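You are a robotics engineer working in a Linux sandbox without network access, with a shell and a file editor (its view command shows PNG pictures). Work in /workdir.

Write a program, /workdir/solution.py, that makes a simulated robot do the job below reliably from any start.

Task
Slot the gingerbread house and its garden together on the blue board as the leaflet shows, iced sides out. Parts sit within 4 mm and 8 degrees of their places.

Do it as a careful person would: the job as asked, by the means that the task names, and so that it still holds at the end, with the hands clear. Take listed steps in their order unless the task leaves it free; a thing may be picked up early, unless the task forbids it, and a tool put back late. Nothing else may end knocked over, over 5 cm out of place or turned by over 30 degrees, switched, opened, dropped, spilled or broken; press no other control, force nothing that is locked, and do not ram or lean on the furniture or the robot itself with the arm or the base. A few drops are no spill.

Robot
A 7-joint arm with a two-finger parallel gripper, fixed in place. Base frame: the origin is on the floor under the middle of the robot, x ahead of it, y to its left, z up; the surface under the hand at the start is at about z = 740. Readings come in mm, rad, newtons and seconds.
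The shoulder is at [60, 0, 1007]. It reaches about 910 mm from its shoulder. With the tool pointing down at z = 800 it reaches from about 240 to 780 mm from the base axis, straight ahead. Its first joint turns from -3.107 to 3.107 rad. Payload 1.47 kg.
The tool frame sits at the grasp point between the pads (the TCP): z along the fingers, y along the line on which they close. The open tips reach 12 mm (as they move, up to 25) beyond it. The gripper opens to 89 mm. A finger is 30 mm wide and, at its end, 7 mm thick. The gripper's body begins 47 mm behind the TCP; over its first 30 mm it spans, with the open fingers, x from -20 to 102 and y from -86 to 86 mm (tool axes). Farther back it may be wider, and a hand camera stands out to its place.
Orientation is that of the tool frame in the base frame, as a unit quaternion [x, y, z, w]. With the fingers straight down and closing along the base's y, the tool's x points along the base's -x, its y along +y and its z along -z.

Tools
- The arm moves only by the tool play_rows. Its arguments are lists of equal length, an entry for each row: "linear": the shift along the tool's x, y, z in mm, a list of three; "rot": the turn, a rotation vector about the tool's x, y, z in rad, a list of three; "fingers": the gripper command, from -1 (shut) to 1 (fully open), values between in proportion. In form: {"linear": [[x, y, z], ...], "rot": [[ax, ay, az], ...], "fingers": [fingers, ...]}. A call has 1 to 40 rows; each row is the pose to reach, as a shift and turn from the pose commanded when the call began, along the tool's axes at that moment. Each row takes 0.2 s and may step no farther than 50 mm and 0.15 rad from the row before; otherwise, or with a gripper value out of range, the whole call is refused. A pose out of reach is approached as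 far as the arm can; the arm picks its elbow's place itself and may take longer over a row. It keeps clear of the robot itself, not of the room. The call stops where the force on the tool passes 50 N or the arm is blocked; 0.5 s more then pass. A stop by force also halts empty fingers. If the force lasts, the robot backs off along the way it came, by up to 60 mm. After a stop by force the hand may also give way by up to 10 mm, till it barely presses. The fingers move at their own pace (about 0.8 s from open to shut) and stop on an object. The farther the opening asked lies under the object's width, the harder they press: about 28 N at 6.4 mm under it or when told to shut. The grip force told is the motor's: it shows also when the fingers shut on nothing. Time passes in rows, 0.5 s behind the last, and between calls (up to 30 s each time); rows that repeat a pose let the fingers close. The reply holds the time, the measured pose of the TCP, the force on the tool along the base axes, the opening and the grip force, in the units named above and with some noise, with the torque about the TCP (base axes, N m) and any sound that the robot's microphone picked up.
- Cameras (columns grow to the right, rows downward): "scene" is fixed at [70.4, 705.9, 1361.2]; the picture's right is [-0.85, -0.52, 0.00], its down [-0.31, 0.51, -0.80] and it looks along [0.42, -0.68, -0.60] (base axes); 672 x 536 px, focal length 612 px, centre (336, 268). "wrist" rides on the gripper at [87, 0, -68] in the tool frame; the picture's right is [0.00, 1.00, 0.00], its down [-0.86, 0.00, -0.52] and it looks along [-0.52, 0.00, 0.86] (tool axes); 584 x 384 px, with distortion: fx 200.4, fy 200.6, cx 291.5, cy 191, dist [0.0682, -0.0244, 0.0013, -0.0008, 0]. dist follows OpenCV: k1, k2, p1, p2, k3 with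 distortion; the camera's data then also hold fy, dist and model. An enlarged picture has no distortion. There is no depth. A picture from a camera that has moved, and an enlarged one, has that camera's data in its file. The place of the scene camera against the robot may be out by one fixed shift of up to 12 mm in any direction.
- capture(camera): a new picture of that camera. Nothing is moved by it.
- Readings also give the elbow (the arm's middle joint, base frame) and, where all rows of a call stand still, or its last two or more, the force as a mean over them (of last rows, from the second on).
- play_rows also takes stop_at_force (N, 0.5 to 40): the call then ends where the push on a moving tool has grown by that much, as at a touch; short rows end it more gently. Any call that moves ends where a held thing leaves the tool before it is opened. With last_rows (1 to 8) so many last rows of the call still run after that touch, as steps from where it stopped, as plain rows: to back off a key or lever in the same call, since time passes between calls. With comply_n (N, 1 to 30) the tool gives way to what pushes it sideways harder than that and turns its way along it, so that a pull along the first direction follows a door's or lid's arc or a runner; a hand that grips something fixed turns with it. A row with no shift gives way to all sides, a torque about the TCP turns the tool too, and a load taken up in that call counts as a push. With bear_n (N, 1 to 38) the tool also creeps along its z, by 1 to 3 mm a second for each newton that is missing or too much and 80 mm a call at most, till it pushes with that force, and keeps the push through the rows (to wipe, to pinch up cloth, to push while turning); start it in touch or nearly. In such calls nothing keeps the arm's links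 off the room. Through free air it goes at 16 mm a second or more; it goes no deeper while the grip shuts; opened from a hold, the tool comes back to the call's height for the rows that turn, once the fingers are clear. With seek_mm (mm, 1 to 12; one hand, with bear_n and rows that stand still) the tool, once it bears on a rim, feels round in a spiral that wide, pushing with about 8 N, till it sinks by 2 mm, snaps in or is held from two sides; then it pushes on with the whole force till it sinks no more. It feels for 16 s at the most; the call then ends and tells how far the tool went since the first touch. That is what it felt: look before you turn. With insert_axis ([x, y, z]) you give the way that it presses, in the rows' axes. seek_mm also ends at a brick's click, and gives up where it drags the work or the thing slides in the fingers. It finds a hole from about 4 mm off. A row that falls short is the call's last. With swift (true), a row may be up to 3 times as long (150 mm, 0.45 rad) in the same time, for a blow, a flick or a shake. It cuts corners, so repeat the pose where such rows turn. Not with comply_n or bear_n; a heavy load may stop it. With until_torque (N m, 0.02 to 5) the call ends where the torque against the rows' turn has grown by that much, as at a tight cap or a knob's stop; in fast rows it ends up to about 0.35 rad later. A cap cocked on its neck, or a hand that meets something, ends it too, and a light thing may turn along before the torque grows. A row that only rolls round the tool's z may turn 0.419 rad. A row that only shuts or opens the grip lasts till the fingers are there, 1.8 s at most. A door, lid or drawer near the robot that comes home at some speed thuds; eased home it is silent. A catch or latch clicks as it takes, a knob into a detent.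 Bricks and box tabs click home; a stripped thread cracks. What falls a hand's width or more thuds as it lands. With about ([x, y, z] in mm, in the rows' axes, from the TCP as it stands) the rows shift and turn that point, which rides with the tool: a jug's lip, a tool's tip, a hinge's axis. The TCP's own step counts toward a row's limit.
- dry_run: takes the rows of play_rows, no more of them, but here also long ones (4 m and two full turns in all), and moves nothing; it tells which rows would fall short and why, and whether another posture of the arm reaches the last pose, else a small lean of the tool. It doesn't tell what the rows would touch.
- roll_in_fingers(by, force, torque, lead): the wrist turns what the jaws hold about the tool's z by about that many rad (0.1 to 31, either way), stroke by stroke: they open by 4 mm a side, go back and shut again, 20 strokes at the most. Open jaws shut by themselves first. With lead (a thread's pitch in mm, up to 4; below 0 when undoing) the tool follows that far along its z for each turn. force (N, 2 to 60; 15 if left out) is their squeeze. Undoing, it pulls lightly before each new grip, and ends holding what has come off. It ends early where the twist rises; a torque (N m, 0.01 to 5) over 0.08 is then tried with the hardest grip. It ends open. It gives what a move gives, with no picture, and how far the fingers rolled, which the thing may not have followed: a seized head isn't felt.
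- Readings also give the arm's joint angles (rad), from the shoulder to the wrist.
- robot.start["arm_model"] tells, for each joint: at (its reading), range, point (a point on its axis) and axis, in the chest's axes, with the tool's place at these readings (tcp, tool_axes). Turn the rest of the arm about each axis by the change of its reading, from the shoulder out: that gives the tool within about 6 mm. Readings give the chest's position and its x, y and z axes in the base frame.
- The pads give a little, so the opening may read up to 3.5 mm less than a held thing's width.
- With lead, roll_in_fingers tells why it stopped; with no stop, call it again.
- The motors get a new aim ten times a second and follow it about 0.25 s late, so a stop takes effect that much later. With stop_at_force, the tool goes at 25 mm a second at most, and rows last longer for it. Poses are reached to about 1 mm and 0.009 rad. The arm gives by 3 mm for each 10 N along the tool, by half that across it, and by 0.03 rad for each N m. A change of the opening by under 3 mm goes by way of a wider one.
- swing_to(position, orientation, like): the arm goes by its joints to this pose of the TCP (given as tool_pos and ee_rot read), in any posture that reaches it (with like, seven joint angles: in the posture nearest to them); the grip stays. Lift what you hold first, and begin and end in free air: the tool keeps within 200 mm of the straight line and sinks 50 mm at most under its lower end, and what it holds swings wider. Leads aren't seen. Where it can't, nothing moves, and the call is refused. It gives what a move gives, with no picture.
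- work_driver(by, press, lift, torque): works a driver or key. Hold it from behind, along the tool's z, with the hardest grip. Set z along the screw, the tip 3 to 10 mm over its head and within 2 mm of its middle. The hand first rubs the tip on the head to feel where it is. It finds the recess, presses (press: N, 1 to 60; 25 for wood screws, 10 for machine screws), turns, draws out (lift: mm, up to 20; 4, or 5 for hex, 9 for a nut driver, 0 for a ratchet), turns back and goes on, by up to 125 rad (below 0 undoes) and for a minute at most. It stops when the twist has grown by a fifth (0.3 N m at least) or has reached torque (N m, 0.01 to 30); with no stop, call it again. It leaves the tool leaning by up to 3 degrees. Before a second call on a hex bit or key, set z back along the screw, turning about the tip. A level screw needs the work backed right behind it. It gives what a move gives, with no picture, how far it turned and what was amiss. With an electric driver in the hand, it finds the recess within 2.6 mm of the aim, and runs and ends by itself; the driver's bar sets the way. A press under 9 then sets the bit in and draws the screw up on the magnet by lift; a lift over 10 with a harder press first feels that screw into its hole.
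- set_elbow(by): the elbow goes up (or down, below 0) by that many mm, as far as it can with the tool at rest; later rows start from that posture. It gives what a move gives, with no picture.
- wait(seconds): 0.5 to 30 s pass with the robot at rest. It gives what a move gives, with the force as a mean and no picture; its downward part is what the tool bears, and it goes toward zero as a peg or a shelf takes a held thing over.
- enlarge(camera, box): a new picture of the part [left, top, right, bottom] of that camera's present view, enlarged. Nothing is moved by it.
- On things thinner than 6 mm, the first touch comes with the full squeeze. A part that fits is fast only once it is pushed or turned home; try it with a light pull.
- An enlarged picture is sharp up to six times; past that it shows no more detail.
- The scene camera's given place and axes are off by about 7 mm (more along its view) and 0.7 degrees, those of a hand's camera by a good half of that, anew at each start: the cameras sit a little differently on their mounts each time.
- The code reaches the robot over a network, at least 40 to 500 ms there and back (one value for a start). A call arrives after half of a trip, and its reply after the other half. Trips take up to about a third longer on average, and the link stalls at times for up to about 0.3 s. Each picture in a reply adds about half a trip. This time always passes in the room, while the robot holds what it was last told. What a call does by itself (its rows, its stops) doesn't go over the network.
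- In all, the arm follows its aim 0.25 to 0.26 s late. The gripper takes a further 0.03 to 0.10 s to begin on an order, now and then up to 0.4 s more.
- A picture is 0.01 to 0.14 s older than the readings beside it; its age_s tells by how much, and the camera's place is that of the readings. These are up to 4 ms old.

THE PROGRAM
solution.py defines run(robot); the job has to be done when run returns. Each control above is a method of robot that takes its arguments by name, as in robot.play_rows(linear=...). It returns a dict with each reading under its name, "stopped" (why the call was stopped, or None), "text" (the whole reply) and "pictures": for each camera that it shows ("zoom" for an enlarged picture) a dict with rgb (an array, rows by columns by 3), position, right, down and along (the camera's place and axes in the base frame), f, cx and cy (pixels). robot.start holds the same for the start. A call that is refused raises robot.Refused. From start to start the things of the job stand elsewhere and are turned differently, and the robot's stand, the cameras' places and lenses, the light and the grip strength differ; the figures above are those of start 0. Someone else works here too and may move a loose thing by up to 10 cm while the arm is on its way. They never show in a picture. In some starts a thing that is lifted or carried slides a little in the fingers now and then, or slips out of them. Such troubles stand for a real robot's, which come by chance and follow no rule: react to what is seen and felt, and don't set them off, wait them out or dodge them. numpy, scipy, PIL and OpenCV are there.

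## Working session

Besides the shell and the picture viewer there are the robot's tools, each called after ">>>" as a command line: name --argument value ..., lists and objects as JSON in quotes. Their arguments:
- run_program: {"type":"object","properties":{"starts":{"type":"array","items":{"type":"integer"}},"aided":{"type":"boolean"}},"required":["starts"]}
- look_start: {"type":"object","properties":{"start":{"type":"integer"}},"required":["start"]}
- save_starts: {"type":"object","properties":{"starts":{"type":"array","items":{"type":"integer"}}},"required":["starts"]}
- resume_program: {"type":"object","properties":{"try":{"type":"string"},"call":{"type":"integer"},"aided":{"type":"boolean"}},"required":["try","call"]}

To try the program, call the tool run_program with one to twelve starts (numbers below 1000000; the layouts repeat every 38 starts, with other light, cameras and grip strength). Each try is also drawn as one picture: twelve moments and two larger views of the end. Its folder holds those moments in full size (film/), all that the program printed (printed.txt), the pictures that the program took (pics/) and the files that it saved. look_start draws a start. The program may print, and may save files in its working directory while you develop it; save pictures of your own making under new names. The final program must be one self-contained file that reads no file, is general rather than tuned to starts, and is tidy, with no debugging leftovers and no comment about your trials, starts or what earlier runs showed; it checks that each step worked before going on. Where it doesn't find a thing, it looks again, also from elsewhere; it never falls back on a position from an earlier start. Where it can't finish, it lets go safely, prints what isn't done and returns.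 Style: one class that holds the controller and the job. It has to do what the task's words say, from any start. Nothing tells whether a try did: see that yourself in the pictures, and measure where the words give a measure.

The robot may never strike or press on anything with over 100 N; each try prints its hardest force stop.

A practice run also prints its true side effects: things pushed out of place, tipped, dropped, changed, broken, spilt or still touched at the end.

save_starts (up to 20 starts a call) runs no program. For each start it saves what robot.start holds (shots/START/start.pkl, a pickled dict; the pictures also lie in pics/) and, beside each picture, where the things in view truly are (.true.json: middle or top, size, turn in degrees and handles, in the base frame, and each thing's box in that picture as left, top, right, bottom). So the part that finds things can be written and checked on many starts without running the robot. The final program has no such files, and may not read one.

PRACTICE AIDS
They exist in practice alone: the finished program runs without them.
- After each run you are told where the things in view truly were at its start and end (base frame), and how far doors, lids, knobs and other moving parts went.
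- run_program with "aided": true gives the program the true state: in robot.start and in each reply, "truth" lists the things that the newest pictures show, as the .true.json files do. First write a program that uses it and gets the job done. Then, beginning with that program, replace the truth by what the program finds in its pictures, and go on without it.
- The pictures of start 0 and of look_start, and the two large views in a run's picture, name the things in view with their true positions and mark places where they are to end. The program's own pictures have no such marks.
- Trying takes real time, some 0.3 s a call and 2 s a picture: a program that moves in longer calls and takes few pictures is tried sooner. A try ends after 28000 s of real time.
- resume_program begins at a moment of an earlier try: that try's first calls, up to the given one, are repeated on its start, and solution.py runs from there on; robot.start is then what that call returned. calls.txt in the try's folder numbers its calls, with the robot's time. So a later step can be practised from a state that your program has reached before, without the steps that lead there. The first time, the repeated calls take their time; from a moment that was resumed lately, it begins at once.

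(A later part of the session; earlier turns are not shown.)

```bash
cd /workdir; f() { grep -vE "w 8[89]|inspect|plan_step|slot_in|let_go|fit mount|pic aim" $1 | cut -c1-175; }; echo == 1; f runs/023_start1/trace.txt | awk '/do_step 1/{p=1} p' | head -60; echo == 3;  f runs/023_start3/trace.txt | tail -14
```

```text
== 1
[ 47    74s] do_step 1
[ 50    78s]       fit wall rack moved [-0.   -0.04  0.06] [-0.02  0.    0.02] sup 0.88/0.88 at [551.88 244.22 751.05]
[ 50    78s]       fit wall moved [ 0.05 -0.35 -0.8 ] [-0.28 -0.08 -0.1 ] sup 0.93/0.93 at [518.56 244.16 750.18]
[ 50    78s]    plan (np.float64(3.5), 'lean', np.float64(0.0), np.float64(0.0))
[ 50    78s]  pick wall
[ 52    86s]       follow {} True err [0.13 0.41 0.11] F [0.2, -0.2, 0.9] T [0.0, 0.0, 0.01] w 21.2 0.0
[ 55    88s]       fit wall moved [ 0.01  0.33 -0.36] [-0.12 -0.09 -0.18] sup 0.84/0.79 at [518.9  244.15 749.82]
[ 56    93s]       follow {'stop_at_force': 5} True err [ 0.83 -0.29  0.2 ] F [0.2, -0.3, 0.7] T [0.03, -0.04, 0.0] w 21.2 0.0
[ 57    94s]       follow {} True err [ 0.83 -0.29  0.3 ] F [-0.5, 0.5, 1.1] T [0.0, 0.01, 0.01] w 7.1 28.0
[ 60   102s]   line_up 
[ 63   103s]        fit board moved [-0.32 -0.18  0.15] [-0.02  0.01  0.02] sup 0.65/0.97 at [528.95   7.87 753.23]
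[ 63   103s]        fit wall moved [-0.04 -0.03  0.71] [ 0.02  0.28 -0.07] sup 0.57/0.98 at [547.52  -6.46 778.71]
[ 65   108s]       follow {'stop_at_force': 10} True err [-0.13 -0.36  0.17] F [-0.1, 0.3, 0.2] T [-0.01, -0.03, -0.01] w 7.1 28.0
[ 66   110s]        follow {} True err [-0.13 -0.36  0.17] F [0.4, 0.7, -0.5] T [0.0, -0.05, 0.01] w 20.9 0.1
[ 67   112s]  check 1 wall
[ 72   120s]       fit board moved [ 0.24 -0.04 -0.25] [-0.   -0.    0.01] sup 0.60/0.99 at [528.87   7.64 752.98]
[ 72   120s]       fit wall moved [-1.04 -0.37 -0.57] [-0.28  0.09 -0.06] sup 0.80/0.98 at [548.16  -5.7  751.94]
[ 72   120s]    misfit [1.32 0.39]
[ 72   120s] do_step 2
[ 75   128s]       fit wall rack moved [-0.17 -0.58  0.05] [-0.01  0.    0.1 ] sup 0.92/0.92 at [551.3  244.39 751.11]
[ 75   128s]       fit gable moved [-0.13 -0.82 -1.03] [-0.54 -0.11 -0.25] sup 0.97/0.97 at [578.56 244.37 750.03]
[ 75   128s]    plan (np.float64(0.3), 'lean', np.float64(1.0), np.float64(0.0))
[ 75   128s]  pick gable
[ 77   132s]       follow {} True err [-0.51 -0.3   0.46] F [0.7, 0.4, 0.1] T [0.0, 0.01, -0.01] w 21.3 0.1
[ 80   135s]       fit gable moved [0.01 0.65 0.24] [0.71 0.07 0.2 ] sup 0.95/0.95 at [579.21 244.35 750.26]
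[ 81   140s]       follow {'stop_at_force': 5} True err [-0.39  0.81 -0.14] F [0.9, 0.5, -0.1] T [0.03, 0.02, -0.02] w 21.3 0.1
[ 82   141s]       follow {} True err [-0.29  0.81  0.16] F [-0.6, 0.4, -0.2] T [-0.01, 0.0, -0.01] w 7.0 27.6
[ 85   148s]   line_up 
[ 88   150s]        fit board moved [-0.08  0.26 -0.  ] [-0.02  0.01 -0.05] sup 0.62/0.95 at [529.14   7.68 752.97]
[ 88   150s]        fit gable moved [ 0.05 -0.11 -0.95] [-0.02 -0.45 -0.08] sup 0.54/0.90 at [514.77  39.53 832.91]
[ 88   150s]        fit wall moved [-0.17 -0.02  0.  ] [ 0.01 -0.2  -0.06] sup 0.79/1.00 at [561.67  72.71 752.06]
[ 88   150s]        fit wall moved [ 0.11 -0.29  0.01] [ 0.27  0.17 -0.08] sup 0.38/1.00 at [548.22  -5.99 751.95]
[ 90   157s]       play_rows STOPPED: stopped in row 19: the force on the tool changed by as much as was asked; the commanded pose now lies on the row's line, as far along as 
[ 90   157s]       follow {'stop_at_force': 10} False err [ 0.03 -0.28  9.65] F [-0.9, 0.8, 1.6] T [0.03, 0.08, -0.03] w 6.7 28.0
[ 91   160s]   line_up 
[ 94   161s]        fit board moved [0.18 0.01 0.01] [-0.02  0.01 -0.  ] sup 0.60/0.92 at [529.13   7.51 752.99]
[ 94   161s]        fit gable moved [-0.51  0.19 -0.04] [0.05 0.16 0.22] sup 0.53/0.92 at [515.69  40.2  835.72]
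[ 94   161s]        fit wall moved [ 0.05 -0.12  0.  ] [ 0.06 -0.07  0.66] sup 0.76/1.00 at [561.64  72.84 752.06]
[ 94   161s]        fit wall moved [0.38 0.15 0.  ] [0.03 0.36 0.31] sup 0.40/0.98 at [548.62  -5.91 751.95]
[ 96   168s]       play_rows STOPPED: stopped in row 18: the force on the tool changed by as much as was asked; the commanded pose now lies on the row's line, as far along as 
[ 96   168s]       follow {'stop_at_force': 10} False err [0.86 0.31 9.74] F [-0.6, 0.3, 0.9] T [0.02, 0.03, -0.01] w 7.1 28.3
[ 97   170s]   line_up 
[100   172s]        fit board moved [-0.11 -0.24  0.  ] [-0.02  0.01  0.02] sup 0.60/0.92 at [528.9    7.66 752.99]
[100   172s]        fit gable moved [ 0.21  0.17 -0.01] [ 0.03 -0.18  0.23] sup 0.49/0.91 at [515.07  39.4  833.93]
[100   172s]        fit wall moved [ 0.42 -0.2  -0.01] [ 0.3   0.36 -0.44] sup 0.91/1.00 at [561.25  73.09 752.06]
[100   172s]        fit wall moved [-0.39  0.11 -0.01] [-0.11 -0.21 -0.16] sup 0.40/0.98 at [548.25  -5.74 751.95]
[102   179s]       play_rows STOPPED: stopped in row 18: the force on the tool changed by as much as was asked; the commanded pose now lies on the row's line, as far along as 
[102   179s]       follow {'stop_at_force': 10} False err [-0.14 -0.11  9.74] F [0.6, 1.3, 0.9] T [0.06, 0.02, -0.01] w 6.9 27.9
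[103   181s]   line_up 
[106   182s]        fit board moved [0.02 0.22 0.02] [-0.01  0.01 -0.02] sup 0.61/0.93 at [529.11   7.6  753.01]
[106   182s]        fit gable moved [0.13 0.21 0.35] [ 0.06 -0.19  0.22] sup 0.47/0.84 at [514.64  39.29 836.35]
[106   182s]        fit wall moved [-0.28  0.04  0.  ] [-0.08 -0.2  -0.05] sup 0.92/1.00 at [561.52  73.   752.06]
[106   182s]        fit wall moved [ 0.75 -0.01  0.02] [0.22 0.51 0.16] sup 0.37/1.00 at [548.99  -5.87 751.96]
[108   188s]       play_rows STOPPED: stopped in row 12: the force on the tool changed by as much as was asked; the commanded pose now lies on the row's line, as far along as 
[108   188s]       follow {'stop_at_force': 10} False err [-0.67  1.79 42.43] F [0.2, 2.1, -0.8] T [0.21, 0.0, 0.01] w 7.1 27.8
[109   190s]   line_up 
[112   191s]        fit board moved [ 0.01 -0.1   0.  ] [-0.02  0.01 -0.02] sup 0.60/0.89 at [529.02   7.6  753.01]
[112   191s]        fit gable moved [ 0.98  0.34 -0.19] [ 0.1  -0.58  0.16] sup 0.46/0.86 at [515.35  37.45 836.41]
[112   191s]        fit wall moved [ 0.28  0.46 -0.  ] [-0.49  0.17 -0.09] sup 0.96/1.00 at [561.18  72.6  752.06]
[112   191s]        fit wall moved [-0.19 -0.03  0.  ] [ 0.27 -0.15 -0.54] sup 0.18/0.41 at [548.8   -5.87 751.97]
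== 3
[ 97   187s]    misfit [0.87 0.18]
[ 97   187s] do_step 3
[100   194s]       fit wall rack moved [ 0.12 -0.04 -0.08] [-0.01  0.   -0.07] sup 0.93/0.93 at [538.57 186.66 749.7 ]
[100   194s]       fit gable moved [ 0.82  0.26 -0.91] [ 0.16 -0.1  -0.27] sup 0.99/0.99 at [626.78 190.73 748.95]
[100   194s]    plan (np.float64(0.0), 'lean', np.float64(0.0), np.float64(0.0))
[100   194s]  pick gable
[102   200s]       follow {} True err [ 0.08 -0.24  0.26] F [-0.1, -0.8, -0.4] T [-0.01, 0.01, 0.0] w 21.2 0.1
[105   202s]       fit gable moved [ 0.02 -0.22  0.36] [0.16 0.02 0.09] sup 0.98/0.95 at [626.56 190.7  749.31]
[106   207s]       follow {'stop_at_force': 5} True err [-0.13  0.13  0.42] F [0.2, 0.4, -0.1] T [-0.03, -0.01, -0.02] w 21.2 0.0
[107   208s]       follow {} True err [-0.23  0.13  0.52] F [-0.6, -0.5, 0.5] T [0.0, 0.04, 0.01] w 7.2 28.5
[108   211s]       play_rows STOPPED: stopped in row 9: the held thing left the tool; the commanded pose is now the measured one | [626.2, 192.0, 954.5] [0.0, -0.3, 2.0] 0.0
[108   211s]   !! pick Trouble('a move was stopped: stopped in row 9: the held thing left the tool; the commanded pose is now the measured one')
[108   211s]  !! do_step Trouble('a move was stopped: stopped in row 9: the held thing left the tool; the commanded pose is now the measured one')
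[108   211s] cpu 16.657722039
```

```bash
cd /workdir; f() { grep -vE "w 8[89]|inspect|plan_step|slot_in|let_go|fit mount|pic aim" $1 | cut -c1-175; }; echo == 5; f runs/023_start5/trace.txt | awk '/do_step 3/{p=1} p' | grep -vE "fit (board|wall )"; echo == 6;  f runs/023_start6/trace.txt | awk '/do_step 1/{p=1} p' | grep -v "fit board"
```

```text
== 5
[ 97   164s] do_step 3
[100   171s]       fit gable moved [ 0.47  1.23 -2.13] [ 0.58  0.09 -0.1 ] sup 1.00/1.00 at [620.26 202.06 748.93]
[100   171s]    plan (np.float64(0.0), 'lean', np.float64(1.0), np.float64(0.0))
[100   171s]  pick gable
[102   176s]       follow {} True err [-0.01 -0.24  0.12] F [-1.1, -0.3, 0.9] T [0.0, 0.02, 0.02] w 20.5 0.0
[105   179s]       fit gable moved [-0.07 -0.53  0.35] [-0.01  0.09  0.2 ] sup 0.89/0.76 at [619.73 202.11 749.28]
[106   182s]       follow {'stop_at_force': 5} True err [0.57 0.11 0.06] F [-0.6, 0.0, 0.2] T [-0.02, 0.01, -0.01] w 20.5 0.0
[107   184s]       follow {} True err [ 0.47  0.11 -0.04] F [-0.3, 0.2, 0.0] T [0.0, -0.01, 0.02] w 6.6 28.3
[110   190s]   line_up 
[113   192s]        fit gable moved [-0.04 -0.18 -0.28] [-0.07  0.13  0.15] sup 0.30/0.50 at [432.24  10.9  834.03]
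[115   198s]       play_rows STOPPED: stopped in row 15: the force on the tool changed by as much as was asked; the commanded pose now lies on the row's line, as far along as 
[115   198s]       follow {'stop_at_force': 10} False err [ 0.21 -0.06 22.98] F [0.7, 0.7, 0.0] T [0.02, -0.09, -0.02] w 6.6 27.5
[116   200s]   line_up 
[119   201s]        fit gable moved [0.06 0.15 0.13] [ 0.07 -0.06  0.04] sup 0.29/0.54 at [432.31  11.08 833.79]
[121   207s]       play_rows STOPPED: stopped in row 15: the force on the tool changed by as much as was asked; the commanded pose now lies on the row's line, as far along as 
[121   207s]       follow {'stop_at_force': 10} False err [ 0.12  0.49 27.03] F [-1.1, 0.0, 0.2] T [0.01, -0.07, -0.02] w 6.6 27.5
[122   209s]   line_up 
[125   210s]        fit gable moved [ 0.1   0.13 -0.81] [ 0.06 -0.09  0.01] sup 0.28/0.53 at [432.35  10.19 834.09]
[127   216s]       play_rows STOPPED: stopped in row 14: the force on the tool changed by as much as was asked; the commanded pose now lies on the row's line, as far along as 
[127   216s]       follow {'stop_at_force': 10} False err [ 0.28 -0.06 25.87] F [-1.4, 0.8, 0.7] T [-0.02, -0.03, 0.0] w 6.6 28.0
[128   218s]   line_up 
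[131   220s]        fit gable moved [ 0.13  0.05 -0.88] [-0.04  0.04  0.03] sup 0.28/0.59 at [431.85   8.52 835.09]
[133   225s]       play_rows STOPPED: stopped in row 14: the force on the tool changed by as much as was asked; the commanded pose now lies on the row's line, as far along as 
[133   225s]       follow {'stop_at_force': 10} False err [-0.7   0.44 24.78] F [-0.7, -1.3, 0.5] T [0.0, -0.06, -0.04] w 6.6 27.7
[134   228s]   line_up 
[137   229s]        fit gable moved [ 0.05 -0.17 -0.95] [-0.03  0.08  0.06] sup 0.31/0.56 at [432.09  10.28 834.07]
[139   235s]       play_rows STOPPED: stopped in row 14: the force on the tool changed by as much as was asked; the commanded pose now lies on the row's line, as far along as 
[139   235s]       follow {'stop_at_force': 10} False err [ 0.89 -0.98 26.68] F [-0.1, -0.9, 1.5] T [0.04, 0.02, 0.04] w 6.6 27.6
[140   237s]   line_up 
[143   238s]        fit gable moved [ 0.16  0.17 -1.46] [ 0.01 -0.17 -0.08] sup 0.27/0.50 at [430.71   8.47 833.29]
[145   244s]       play_rows STOPPED: stopped in row 15: the force on the tool changed by as much as was asked; the commanded pose now lies on the row's line, as far along as 
[145   244s]       follow {'stop_at_force': 10} False err [-0.46  0.43 25.26] F [-0.4, 0.3, 0.9] T [0.01, 0.0, -0.02] w 6.6 27.9
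[146   246s]  !! do_step Trouble("the gable wouldn't go in")
[146   246s] cpu 19.532632923
== 6
[ 47    72s] do_step 1
[ 50    80s]       fit wall rack moved [ 0.04 -0.15  0.14] [-0.02  0.    0.2 ] sup 0.87/0.87 at [494.98 171.24 751.29]
[ 50    80s]       fit wall moved [ 0.28 -0.66  0.25] [ 0.21 -0.1  -0.08] sup 0.93/0.93 at [461.52 169.33 751.36]
[ 50    80s]    plan (np.float64(2.1), 'lean', np.float64(0.0), np.float64(0.0))
[ 50    80s]  pick wall
[ 52    85s]       follow {} True err [ 0.21 -0.28  0.18] F [0.7, 0.2, 0.1] T [-0.01, 0.01, 0.01] w 21.0 0.0
[ 55    88s]       fit wall moved [ 0.01  0.06 -0.17] [-0.19 -0.08 -0.17] sup 0.89/0.86 at [461.58 169.33 751.2 ]
[ 56    92s]       follow {'stop_at_force': 5} True err [-0.86 -0.03  0.18] F [0.2, -0.6, -0.2] T [0.0, 0.04, -0.01] w 21.0 0.0
[ 57    93s]       follow {} True err [-0.76 -0.03  0.28] F [-0.6, -0.2, 1.0] T [0.04, 0.0, -0.01] w 7.3 27.4
[ 60   101s]   line_up 
[ 63   102s]        fit wall moved [0.58 0.13 0.23] [ 0.19 -0.52 -0.36] sup 0.84/0.74 at [417.88 -52.38 778.77]
[ 65   106s]       play_rows STOPPED: stopped in row 8: the force on the tool changed by as much as was asked; the commanded pose now lies on the row's line, as far along as t
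[ 65   106s]       follow {'stop_at_force': 10} False err [ 0.01 -0.69  8.12] F [0.2, -0.4, 1.6] T [0.08, -0.04, -0.03] w 6.8 28.1
[ 66   108s]   line_up 
[ 69   109s]        fit wall moved [-0.01  0.12  0.25] [ 0.27 -0.05 -0.03] sup 0.78/0.80 at [417.4  -53.7  779.58]
[ 71   113s]       play_rows STOPPED: stopped in row 7: the force on the tool changed by as much as was asked; the commanded pose now lies on the row's line, as far along as t
[ 71   113s]       follow {'stop_at_force': 10} False err [0.42 0.38 8.02] F [0.0, 0.1, 1.0] T [-0.01, -0.02, 0.0] w 6.8 28.0
[ 72   114s]   line_up 
[ 75   115s]        fit wall moved [-0.13  0.06 -0.25] [ 0.15 -0.26  0.02] sup 0.86/0.85 at [416.85 -54.23 779.41]
[ 77   119s]       play_rows STOPPED: stopped in row 8: the force on the tool changed by as much as was asked; the commanded pose now lies on the row's line, as far along as t
[ 77   119s]       follow {'stop_at_force': 10} False err [ 0.55 -0.94  7.64] F [1.1, 1.1, 0.1] T [0.05, -0.08, 0.0] w 6.8 28.5
[ 78   121s]   line_up 
[ 81   122s]        fit wall moved [ 0.25 -0.97 -0.29] [-0.62 -0.72  0.  ] sup 0.61/0.77 at [416.81 -53.87 779.12]
[ 83   126s]       play_rows STOPPED: stopped in row 9: the force on the tool changed by as much as was asked; the commanded pose now lies on the row's line, as far along as t
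[ 83   126s]       follow {'stop_at_force': 10} False err [-0.36  0.18  7.59] F [1.6, -2.0, 1.2] T [-0.02, -0.09, -0.01] w 6.7 27.5
[ 84   128s]   line_up 
[ 87   129s]        fit wall moved [-0.05  0.37  0.04] [ 0.22 -0.46 -0.11] sup 0.81/0.88 at [417.7  -53.13 778.62]
[ 89   133s]       play_rows STOPPED: stopped in row 9: the force on the tool changed by as much as was asked; the commanded pose now lies on the row's line, as far along as t
[ 89   133s]       follow {'stop_at_force': 10} False err [ 2.75 -1.29 11.73] F [-0.9, -0.4, 0.2] T [0.0, 0.04, -0.02] w 7.2 27.8
[ 90   134s]   line_up 
[ 93   135s]        fit wall moved [ 2.52  1.36 -0.91] [ 0.77 -1.19  0.06] sup 0.72/0.62 at [416.03 -50.87 778.84]
[ 95   140s]       play_rows STOPPED: stopped in row 7: the force on the tool changed by as much as was asked; the commanded pose now lies on the row's line, as far along as t
[ 95   140s]       follow {'stop_at_force': 10} False err [ 0.92 -0.91 10.99] F [-1.3, -2.0, 0.8] T [0.01, 0.04, -0.04] w 7.2 27.9
[ 96   141s]  !! do_step Trouble("the wall wouldn't go in")
[ 96   141s] cpu 14.316563785000001
```

```bash
cd /workdir; ls; wc -l src/*; cat build.sh; cat src/h_job.py
```

```text
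b_all.py
base.py
board_x.pkl
build.sh
bundle.py
cal.pkl
devfit.py
devlib.py
exp_base.py
f1.txt
f2.txt
fitview.py
mont.py
pics
rect.py
runs
shapes_dev.py
sheet.py
shots
solution.py
src
start0
t1.py
t2.py
t3.py
t4.py
t5.py
t6.py
t7.py
t8.py
t9.py
v
  165 src/a_mesh.py
   78 src/b_kit.py
   76 src/c_kin.py
   57 src/d_hand.py
  235 src/e_vision.py
  146 src/f_find.py
  127 src/g_steps.py
  508 src/h_job.py
   17 src/trace.txt
   75 src/z_dev.py
 1484 total
#!/bin/bash
cd /workdir
cat src/[a-h]_*.py > solution.py
if [ "$1" = dev ]; then python - <<'PY'
t=open('/workdir/src/z_dev.py').read().replace("exec(open('/workdir/src/trace.txt').read())", open('/workdir/src/trace.txt').read())
open('/workdir/solution.py','a').write(t)
PY
fi
python -c "import solution" && wc -l solution.py


# ---------------------------------------------------------------- the job

TRAVEL_HEIGHT = 180         # of the hand's lowest point over the table: clear of the finished house
GENTLE = 3.6                # how far the fingers are told to shut past the width of the door, which is brittle
STEADY = (0.7, 0.7, 0.2, 0.05, 0.05, 0.3)           # how far a board or rack may be off since it was last seen
STANDING = (4, 4, 1, 3, 3, 4)               # the same for a part
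# Rounds of views over the whole table: the camera's radius and height, the tool's tilt, and the bearings.
SURVEYS = [(430, 440, 43, (36, 0, -36)), (560, 340, 38, (-45, -15, 15, 45)), (340, 360, 31, (50, 0, -50))]


class Trouble(Exception):
    """A step didn't work."""


class HouseBuilder:
    """Finds the kit with the hand's camera and slots it together."""

    def __init__(self, robot):
        self.robot = robot
        self.model = arm_model(robot.start)
        self.note(robot.start)
        self.aim, self.opening = self.tool, WIDEST
        self.lenses = [as_six(inverse(self.tool) @ camera_pose(robot.start["pictures"]["wrist"]))]
        self.mount, self.tripod = SimpleNamespace(pose=np.eye(4)), SimpleNamespace(pose=np.eye(4))
        self.table = 740.0
        self.board, self.things, self.ground, self.skins = None, [], [], {}
        self.held, self.grip = None, None       # the part in the fingers and its pose in the tool's frame
        self.placed = {}                        # by the number of the step

    # ------------------------------------------------------------ moving

    def note(self, reply):
        self.reply, self.joints = reply, np.array(reply["joint angles"])
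        self.tool = pose(reply["tool_pos"], Rotation.from_quat(reply["ee_rot"]).as_matrix())

    def follow(self, poses, step=30.0, **options):
        """Takes the tool straight from pose to pose, in rows of the given lengths. Tells whether it got there."""
        rows = [self.aim]
        for goal, length in zip(poses, np.broadcast_to(step, len(poses))):
            start, six = rows[-1], as_six(inverse(rows[-1]) @ goal)
            count = max(1, int(np.ceil(max(np.linalg.norm(six[:3]) / length, np.linalg.norm(six[3:]) / 0.1))))
            rows += [start @ nudge(six * (k + 1) / count) for k in range(count)]
        for first in range(1, len(rows), 40):
            sixes = np.array([as_six(inverse(self.aim) @ row) for row in rows[first:first + 40]])
            self.note(self.robot.play_rows(linear=sixes[:, :3].tolist(), rot=sixes[:, 3:].tolist(),
                                           fingers=[2 * self.opening / WIDEST - 1] * len(sixes), **options))
            if self.reply["stopped"]:
                self.aim = self.tool
                return False
            self.aim = self.aim @ nudge(sixes[-1])
        return True

    def glide(self, poses, step=30.0):
        """The same through free air, where nothing should stop it."""
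        if not self.follow(poses, step):
            raise Trouble(f"a move was stopped: {self.reply['stopped']}")

    def set_fingers(self, opening):
        if opening != self.opening:
            self.opening = opening
            self.follow([self.aim] * 2)

    def swing(self, tool, joints, splits=3):
        """Takes the tool to a pose by the joints, in two halves over a higher point if the straight way isn't free."""
        way = forward(self.model, np.linspace(self.joints, joints, 25))[0]
        spots = way[:, :3, 3]
        astray = np.linalg.norm(np.cross(spots - spots[0], unit(spots[-1] - spots[0])), axis=1).max()
        heights = [self.lowest(each, self.held, self.grip) for each in way]
        if splits and (astray > 150 or min(heights) < min(heights[0], heights[-1]) - 20
                       or self.clearance(way[2:-2], self.opening, self.held, self.grip) < 10):
            middle = (self.joints + joints) / 2 - (0, 0.04 * splits, 0, 0, 0, 0, 0)
            self.swing(forward(self.model, middle)[0][0], middle, splits - 1)
            return self.swing(tool, joints, splits - 1)
        try:
            self.note(self.robot.swing_to(position=tool[:3, 3].tolist(), like=joints.tolist(),
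                                          orientation=Rotation.from_matrix(tool[:3, :3]).as_quat().tolist()))
        except self.robot.Refused as refusal:
            raise Trouble(f"the arm found no way: {refusal}")
        self.aim = self.tool if self.reply["stopped"] else tool
        if self.reply["stopped"]:
            raise Trouble(f"a swing was stopped: {self.reply['stopped']}")

    def come_down(self, way, opening):
        """Swings to the top of an approach and goes down to where the hand hovers."""
        self.swing(way.top, way.joints)
        self.set_fingers(opening)
        self.glide(way.rise[-2::-1] + [way.hover])

    def withdraw(self, *first):
        """Raises the hand and what it holds to travelling height, by way of some poses."""
        poses = [*first, *self.rise(first[-1] if first else self.aim, self.held, self.grip)]
        if poses:
            self.glide(poses, [12] * len(first) + [35] * (len(poses) - len(first)))

    # ------------------------------------------------------------ planning

    def skin(self, thing):
        if thing.kind not in self.skins:
            self.skins[thing.kind] = surface_points(thing.mesh, 12 if thing.kind == "leaflet" else 6)
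        return self.skins[thing.kind]

    @staticmethod
    def lowest(tool, load=None, grip=None):
        """The height of the lowest point of the hand and its load."""
        points = HAND_CORNERS if load is None else np.r_[HAND_CORNERS, apply(grip, load.mesh.edges[:, 0])]
        return (points @ tool[2, :3]).min() + tool[2, 3]

    def rise(self, tool, load=None, grip=None):
        """The way from a tool pose up to travelling height."""
        height = self.table + TRAVEL_HEIGHT - self.lowest(tool, load, grip)
        return [within_reach(self.model, shift(z=z) @ tool)
                for z in np.linspace(0, height, int(np.ceil(height / 25)) + 1)[1:]] if height > 3 else []

    def clearance(self, tools, opening, load=None, grip=None):
        """The least gap between the hand and its load at some poses and all else. Gaps at the fingers count fourfold.

        Low down, the hand also keeps off the robot's foot and from going far to the side of the outermost things.
        """
        points = np.concatenate([np.zeros((0, 3))] + [apply(thing.pose, self.skin(thing))
                                                      for thing in self.things if thing is not load])
        spots = np.array(tools)[:, :3, 3]
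        points = points[((points > spots.min(axis=0) - 260) & (points < spots.max(axis=0) + 260)).all(axis=1)]
        sides = [spot[1] for spot in self.ground] + [-350, 350]
        boxes = hand_boxes(opening)
        weights, corners, least = np.where(np.arange(len(boxes)) < 4, 4, 1), box_corners(boxes), np.inf
        for tool in tools:
            placed = apply(tool, corners)
            gaps = np.minimum(box_gaps(boxes, apply(inverse(tool), points)),
                              placed[:, 2].reshape(8, -1).min(axis=0) - self.table)
            least = min(least, (gaps * weights).min(),
                        np.linalg.norm(placed[:, :2] - self.model.points[1, :2], axis=1).min() - 110)
            if placed[:, 2].min() < self.table + 150:
                least = min(least, placed[:, 1].min() - min(sides) + 110, max(sides) + 110 - placed[:, 1].max())
            if load:
                box = np.array([[load.mesh.edges.min(axis=(0, 1)), load.mesh.edges.max(axis=(0, 1))]])
                least = min(least, box_gaps(box, apply(inverse(tool @ grip), points))[0])
            if least < 0:
                break
        return least

    def approach(self, thing, standing, grip, contact, offsets, opening):
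        """The way between travelling height and a tool pose at which a part is gripped or let go, with its cost.

        The offsets (in the base frame) are the corners of the first stretch; the last of them is where the hand hovers.
        """
        corners = [contact] + [shift(*offset) @ contact for offset in offsets]
        near = [shift(*(k * (b - a)[:3, 3] / 4)) @ a for a, b in zip(corners, corners[1:]) for k in range(4)]
        way = SimpleNamespace(cost=np.inf, hover=corners[-1])
        actual, thing.pose = thing.pose, standing
        gap = self.clearance(near, opening)
        if gap > 3:
            way.rise = self.rise(way.hover, thing, grip)
            way.top = (corners + way.rise)[-1]
            gap = min(gap, self.clearance([way.hover] + way.rise, opening),
                      self.clearance(way.rise[1:] + [way.top], opening, thing, grip) + 3)
        thing.pose = actual
        if gap > 3:
            joints, cost = posture(self.model, contact)
            above, short = solve_joints(self.model, np.array([way.hover, way.top]), [joints, joints])
            if short.max() < 1.5:
                way.cost, way.joints = cost + 0.5 * max(0, 10 - gap), above[1]
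        return way

    def plan(self, thing, goals):
        """The best way to take a part to one of some goals (pose, cost, offsets); None if there is none."""
        def rough_cost(tool, offset):
            spare = -beyond_reach(self.model, np.array([tool, shift(*offset) @ tool])).max()
            return (lean(tool) / 35) ** 2 + max(0, 25 - spare) / 15 if spare > 5 and lean(tool) < 60 else np.inf

        pairs = []
        for index, grasp in enumerate(grasps(thing)):
            cost = grasp.cost + rough_cost(grasp.tool, grasp.lift)
            stick_shows = thing.kind != "lollipop" or grasp.grip[0, 2] < -0.3
            pairs += [(cost + extra + rough_cost(goal @ inverse(grasp.grip), offsets[-1]), index, grasp, goal, offsets)
                      for goal, extra, offsets in goals if cost < np.inf and (stick_shows or goal[2, 2] < 0.7)]
        picks, best = {}, SimpleNamespace(cost=np.inf)
        for cost, index, grasp, goal, offsets in sorted(pairs, key=lambda pair: pair[0]):
            if cost >= best.cost - 1:
                break
            if index not in picks:
                picks[index] = self.approach(thing, thing.pose, grasp.grip, grasp.tool, [grasp.lift], grasp.opening)
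            cost += picks[index].cost
            if cost < best.cost - 1:
                put = self.approach(thing, goal, grasp.grip, goal @ inverse(grasp.grip), offsets,
                                    min(grasp.opening, HANDLING[thing.kind].opening))
                if cost + put.cost < best.cost:
                    best = SimpleNamespace(cost=cost + put.cost, index=index, grasp=grasp, goal=goal,
                                           pick=picks[index], put=put)
        return best if best.cost < np.inf else None

    def plan_step(self, thing, place):
        """The best way to take a part straight to its place on the board."""
        goals = [(self.board.pose @ place @ seat, cost) for seat, cost in seats(thing.kind)]
        return self.plan(thing, [(goal, cost, entry_offsets(thing.kind, goal)) for goal, cost in goals])

    def free_spots(self, thing):
        """Spots of bare table among the kit that are easy to reach, the roomiest first."""
        spots = np.mgrid[300:720:15, -500:501:15].reshape(2, -1).T
        outline_of_kit = cv2.convexHull(np.array(self.ground, np.float32))
        spots = spots[[cv2.pointPolygonTest(outline_of_kit, spot.tolist(), True) > 20 for spot in spots]]
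        taken = np.concatenate([apply(other.pose, self.skin(other))[:, :2] for other in self.things if other is not thing])
        room = cKDTree(taken).query(spots)[0]
        merit = np.minimum(room, 100) - np.abs(np.linalg.norm(spots - self.model.points[1, :2], axis=1) - 450) / 6
        chosen = []
        for k in np.argsort(-merit):
            if room[k] > 40 and all(np.linalg.norm(spots[k] - other) > 80 for other in chosen):
                chosen.append(spots[k])
        return chosen[:5]

    def plan_stopover(self, thing, place):
        """The best way to lay a part down somewhere from where it can be taken to its place."""
        rest = shift(z=BALL_RADIUS) @ turn("y", -81) @ turn("z", 180) if thing.kind == "lollipop" else np.eye(4)
        lying = thing.pose
        for spot, yaw in product(self.free_spots(thing), (0, -45, 45, -90, 90)):
            stop = shift(*spot, self.table + 1) @ turn("z", np.degrees(np.arctan2(spot[1], spot[0])) + yaw) @ rest
            thing.pose = stop
            footprint = apply(stop, self.skin(thing))
            crowded = any(cKDTree(apply(other.pose, self.skin(other))).query(footprint)[0].min() < 15
                          for other in self.things if other is not thing)
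            onward = not crowded and self.plan_step(thing, place)
            thing.pose = lying
            first = onward and self.plan(thing, [(stop, 0, [4 * UP, 25 * UP])])
            if first:
                return first
        return None

    # ------------------------------------------------------------ looking

    def lens(self):
        """The camera's given pose in the tool's frame."""
        return nudge(np.mean(self.lenses, axis=0))

    def enlarged(self, name, place, points):
        """A picture from a camera at some place, enlarged round some points."""
        full = self.robot.start["pictures"][name]
        size = np.array(full["rgb"].shape[1::-1])
        middle = half = size / 2
        if points is not None:
            local = apply(inverse(place), points)
            pixels = np.clip((full["cx"], full["cy"]) + full["f"] * local[:, :2] / np.maximum(local[:, 2:], 20), 0, size)
            half = size * np.clip((np.ptp(pixels, axis=0) / size).max() * 0.55, 0.09, 0.5)
            middle = np.clip((pixels.min(axis=0) + pixels.max(axis=0)) / 2, half, size - half)
        box = np.r_[middle - half, middle + half].round().astype(int).tolist()
        return self.robot.enlarge(camera=name, box=box)["pictures"]["zoom"]

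    def picture(self, points=None):
        """A view from the hand's camera."""
        self.note(self.robot.wait(seconds=0.5))
        picture = self.enlarged("wrist", self.tool @ self.lens() @ self.mount.pose, points)
        self.lenses.append(as_six(inverse(self.tool) @ camera_pose(picture)))
        tool = camera_pose(picture) @ inverse(self.lens())
        view = make_view(picture, self.mount, moved(hand_mesh(self.reply["grip_width"]), tool))
        view.tool = tool
        return view

    def side_view(self, points):
        """A view from the room's camera."""
        picture = self.enlarged("scene", camera_pose(self.robot.start["pictures"]["scene"]) @ self.tripod.pose, points)
        return make_view(picture, self.tripod, moved(hand_mesh(self.reply["grip_width"], whole=True), self.tool))

    def look(self, points, toward, distance=240):
        """A view of some points from travelling height, as nearly from the given direction as the arm allows."""
        target = (points.min(axis=0) + points.max(axis=0)) / 2
        homeward = unit(np.r_[self.model.points[1, :2] - target[:2], 0])
        options = []
        for blend, roll in product((0, 0.3, 0.6, 1.0, 1.5), range(0, 360, 20)):
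            along = -unit(unit(toward) + blend * (homeward + 0.5 * UP))
            right = unit(np.cross(along, (1, 0, 0)))
            tool = pose(target - distance * along, np.c_[right, np.cross(along, right), along])
            tool = tool @ turn("z", roll) @ inverse(self.lens())
            tool = shift(*along / along[2] * max(0, self.table + TRAVEL_HEIGHT - self.lowest(tool))) @ tool
            if beyond_reach(self.model, tool) < -15 and lean(tool) < 65:
                options.append((4 * blend + (lean(tool) / 30) ** 2, tool))
        best = (np.inf, None, None)
        for cost, tool in sorted(options, key=lambda option: option[0]):
            if cost < best[0] - 1 and self.clearance([tool], WIDEST) > 15:
                joints, more = posture(self.model, tool, self.joints)
                best = min(best, (cost + more, tool, joints), key=lambda option: option[0])
        if best[1] is None:
            raise Trouble("there is no pose to look from")
        self.set_fingers(WIDEST)
        self.swing(*best[1:])
        return self.picture(points)

    def survey(self, radius, height, tilt, bearings):
        views = []
        self.set_fingers(WIDEST)
        for bearing in sorted(bearings, reverse=self.tool[1, 3] > 0):
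            spot = shift(*self.model.points[1, :2]) @ turn("z", bearing) @ shift(radius, 0, self.table + height)
            tool = spot @ turn("z", 180) @ turn("y", tilt) @ DOWN @ shift(*-self.lens()[:3, 3])
            tool = within_reach(self.model, tool)
            self.swing(tool, posture(self.model, tool, self.joints)[0])
            views.append(self.picture())
        return views

    def riders(self, base):
        return [thing for thing in self.things if thing.base is base]

    def measure(self, views, base, parts, doubt):
        """Fits some loose parts to the views, and with them the board or rack, whose other parts go along."""
        before = base and base.pose
        tripod = [loose(self.tripod, (0.5, 0.5, 0.5, 0.03, 0.03, 0.03))] * any(view.mount is self.tripod for view in views)
        fit(views, ([loose(base, STEADY)] if base else []) + parts + tripod, self.things, doubt)
        for rider in self.riders(base) if base else ():
            if all(rider is not play.body for play in parts):
                rider.pose = base.pose @ inverse(before) @ rider.pose

    def find(self, views, kind):
        """Looks for one more thing of a kind that lies on the table, and adds it with what stands in it."""
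        if kind == "lollipop":
            patches = [patch for patch in unexplained(views, [RED], self.things, self.table + BALL_RADIUS) if patch[2] > 60]
            found = [find_lollipop(views, spot, self.things, self.table)
                     for _, spot, _ in sorted(patches, key=lambda patch: abs(patch[2] - 400))[:6]]
            thing = max(filter(None, found), key=lambda each: each.support, default=None)
        else:
            thing = make_thing(kind, np.eye(4))
            whole = grouped(thing, rack_parts(thing))
            thing = make_thing(kind, whole.pose) if find_solid(views, whole, [np.eye(4)], self.things, self.table) else None
        if thing:
            self.things += [thing, *rack_parts(thing)]
            self.ground += apply(thing.pose, thing.mesh.edges[:, 0])[:, :2].tolist()
        return thing

    def find_all(self, views, kinds):
        """Finds things of these kinds, with more rounds of views as long as some are missing."""
        for more in [None] + SURVEYS[1:]:
            seen = self.survey(*more) if more else views
            kinds = [kind for kind in kinds if not self.find(seen, kind)]
            if not kinds:
                return
        print("Not found:", ", ".join(kinds))

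    def calibrate(self, views):
        """Finds where the camera really sits on the hand, from views of the board from several sides."""
        corners = apply(self.board.pose, box_corners(np.array([[(-110, -80, 0), (110, 80, 0)]])))
        outward = np.degrees(np.arctan2(*self.board.pose[1::-1, 3]))
        for bearing, slope in ((-90, 0.6), (0, 0.6), (90, 0.6), (180, 0.05)):
            views = views + [self.look(corners, apply(turn("z", outward + bearing), (slope, 0, 1)), 300)]
        bases = [thing for thing in self.things if not is_part(thing)]
        wholes = [grouped(base, self.riders(base)) for base in bases]
        for whole in wholes:
            whole.pose = shift(*whole.pose[:3, 3]) @ turn("z", heading(whole.pose))
        fit(views, [loose(self.mount, (4, 4, 8, 0.6, 0.6, 0.6))] + [loose(whole, (20, 20, 20, 0.1, 0.1, 3)) for whole in wholes],
            [thing for thing in self.things if thing.kind == "leaflet"], 16)
        if wholes[0].support < 0.6:
            raise Trouble("the board didn't show as it should")
        self.table = wholes[0].pose[2, 3] - 12
        for base, whole in zip(bases, wholes):
            whole.pose[2, 3] = self.table + (12 if base is self.board else 10)
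            for thing in self.riders(base) + [base]:
                thing.pose = whole.pose @ inverse(base.pose) @ thing.pose
        view = self.side_view(np.concatenate([extent(whole, 20) for whole in wholes]))
        for chosen, doubt in ((wholes[:1], 32), (wholes, 8)):
            fit([view], [loose(self.tripod, (10, 10, 12, 0.7, 0.7, 0.7))] + [loose(whole, [0.01] * 6) for whole in chosen],
                wholes, doubt)

    def get_bearings(self):
        views = self.survey(*SURVEYS[0])
        self.things += filter(None, [find_leaflet(views, self.table)])
        self.find_all(views, ["board", "wall rack", "garden rack"])
        self.board = next((thing for thing in self.things if thing.kind == "board"), None)
        if self.board is None:
            raise Trouble("there is no board")
        self.calibrate(views)
        self.find_all(views, ["roof", "roof", "lollipop", "lollipop"])

    def inspect(self, thing):
        """Measures a part from close by and checks which side is iced. Returns the views."""
        points = extent(thing, 15 if thing.base is None else 35)
        face = thing.pose[:3, 1] * np.sign(thing.pose[:2, 1] @ (self.model.points[1, :2] - thing.pose[:2, 3]))
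        if thing.kind == "lollipop":
            across = unit(np.cross(thing.pose[:3, 2], UP) + 1e-3)
            views = [self.look(points, UP + side * 0.45 * across) for side in (-1, 1)]
        else:
            views = [self.look(points, UP + (thing.kind != "roof") * face)]
        self.measure(views, thing.base, [loose(thing, ANYHOW if thing.kind == "lollipop" else STANDING)], 6)
        if min(each.latest for each in (thing, thing.base or thing)) < 0.5:
            raise Trouble(f"the {thing.kind} isn't where it was")
        if HANDLING[thing.kind].symmetry == 360:
            share, area = icing_share(views[0], thing, self.things)
            if area > 300 and (share > 0.012) != (thing.pose[:3, 1] @ (camera(views[0]) - thing.pose)[:3, 3] < 0):
                thing.pose = thing.pose @ turn("z", 180)
        return views

    # ------------------------------------------------------------ handling

    def pick(self, thing, views, plan):
        self.come_down(plan.pick, plan.grasp.opening)
        views = views + [self.picture(extent(thing, 15))]
        self.measure(views, None, [loose(thing, STANDING)], 3)
        if thing.latest < 0.45:
            raise Trouble(f"the {thing.kind} isn't where it was")
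        grasp = grasps(thing)[plan.index]
        contact = self.tool @ inverse(views[-1].tool) @ grasp.tool
        hover, close = shift(*grasp.lift) @ contact, shift(*grasp.lift / 10) @ contact
        self.follow([hover, close, contact], (10, 5, 2), stop_at_force=5)
        if gap_between(self.aim, contact)[0] > 2.5:
            self.withdraw(shift(*grasp.lift) @ self.aim)
            raise Trouble(f"the fingers met something on the way to the {thing.kind}")
        self.set_fingers(grasp.width - GENTLE if thing.kind == "door" else 0.0)
        if self.reply["gripper_force"] < 3 or self.reply["grip_width"] > grasp.width + 3:
            self.set_fingers(grasp.opening)
            self.withdraw(hover)
            raise Trouble(f"the fingers didn't shut on the {thing.kind}")
        self.held, self.grip, thing.base = thing, grasp.grip, None
        self.withdraw(hover)

    def let_go(self, opening, *way_out):
        self.held.pose = self.tool @ self.grip
        self.held = self.grip = None
        self.set_fingers(opening)
        self.withdraw(*way_out)

    def lay_down(self, plan):
        self.come_down(plan.put, self.opening)
        self.follow([shift(z=4) @ plan.goal @ inverse(self.grip), plan.goal @ inverse(self.grip)], (5, 2), stop_at_force=3)
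        self.let_go(plan.grasp.opening, shift(z=25) @ self.aim)

    def mates(self, kind):
        """The placed parts that a kind of part slots into, with their places."""
        return [(thing, STEPS[step][1]) for step, thing in self.placed.items() if thing.kind == HANDLING[kind].mate]

    def line_up(self, seat):
        """Measures the held part and the board in one view. Returns the part's goal and the pose to command for it."""
        thing, mates = self.held, self.mates(self.held.kind)
        thing.pose = self.tool @ self.grip
        goal = self.board.pose @ seat
        points = np.r_[extent(thing, 5), extent(make_thing(thing.kind, goal), 45)]
        view = self.picture(points)
        thing.pose = view.tool @ self.grip
        spread = (1, 0.3, 1, 1, 1, 1) if thing.kind in ("roof", "lollipop") else (1, 0.3, 1, 0.3, 1, 0.3)
        self.measure([self.side_view(points), view], self.board, [loose(thing, spread, view.tool)]
                     + [loose(mate, (0.5, 0.5, 0.1, 0.5, 0.5, 0.5)) for mate, _ in mates], 5)
        if self.board.latest < 0.5 or thing.latest < 0.3:
            raise Trouble(f"the {thing.kind} and the board didn't show as they should")
        self.grip = inverse(view.tool) @ thing.pose
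        goal = self.board.pose @ seat
        drifts = [mate_drift(mate, self.board.pose @ place, goal) for mate, place in mates]
        if thing.kind != "door" and drifts:
            goal = shift(*np.mean(drifts, axis=0)) @ goal
        return goal, self.tool @ inverse(view.tool) @ goal @ inverse(self.grip)

    def slot_in(self, plan):
        thing, handling = self.held, HANDLING[self.held.kind]
        seat = inverse(self.board.pose) @ plan.goal
        self.come_down(plan.put, self.opening)
        for aside in ((0, 0), (0, 0), (0, 1.2), (0, -1.2), (1.2, 0), (-1.2, 0)):
            goal, contact = self.line_up(seat)
            axis, contact = goal[:3, 2], shift(*goal[:3, :2] @ aside) @ contact
            entry, hover = (shift(*offset) @ contact for offset in entry_offsets(thing.kind, goal))
            self.glide([hover, entry], (8, 3))
            depths = (handling.entry - 5, 4, -1.0)
            self.follow([shift(*axis * depth) @ contact for depth in depths], (2, 5, 2), stop_at_force=handling.push)
            if (self.tool - contact)[:3, 3] @ axis < 3:
                self.let_go(handling.opening, entry, hover)
                thing.base = self.board
                return
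            self.glide([entry, hover], 8)
        raise Trouble(f"the {thing.kind} wouldn't go in")

    def check(self, step, thing):
        """Looks whether a part sits in the place of a step."""
        place = self.board.pose @ STEPS[step][1]
        outward = {"roof": 0.3 * place[:3, 2], "lollipop": -self.board.pose[:3, 1]}.get(thing.kind, -place[:3, 1])
        points = np.r_[extent(make_thing(thing.kind, place), 10), extent(self.board, 0)]
        view = self.look(points, UP + 0.8 * outward, 280)
        self.measure([self.side_view(points), view], self.board, [loose(thing, (3, 3, 3, 4, 4, 4))]
                     + [loose(mate, (0.5, 0.5, 0.1, 0.5, 0.5, 0.5)) for mate, _ in self.mates(thing.kind)], 5)
        distance, angle = misfit(thing.kind, thing.pose, self.board.pose @ STEPS[step][1])
        if thing.latest < 0.5 or distance > 6 or angle > 8:
            raise Trouble(f"the {thing.kind} doesn't sit in its place")

    def do_step(self, step):
        kind, place = STEPS[step]
        spare = [thing for thing in self.things
                 if thing.kind == kind and all(thing is not other for other in self.placed.values())]
        if not spare:
            raise Trouble(f"there is no {kind}")
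        thing = spare[0]
        views = self.inspect(thing)
        plan = self.plan_step(thing, place)
        if plan is None and kind in ("roof", "lollipop"):
            plan = self.plan_stopover(thing, place)
            if plan:
                self.pick(thing, views, plan)
                self.lay_down(plan)
                views = self.inspect(thing)
                plan = self.plan_step(thing, place)
        if plan is None:
            raise Trouble(f"the {kind} can't be reached")
        self.pick(thing, views, plan)
        self.slot_in(plan)
        self.check(step, thing)
        self.placed[step] = thing

    def build(self):
        try:
            self.get_bearings()
            for step in range(len(STEPS)):
                self.do_step(step)
        except Trouble as trouble:
            print("Stopped:", trouble)


def run(robot):
    HouseBuilder(robot).build()
```

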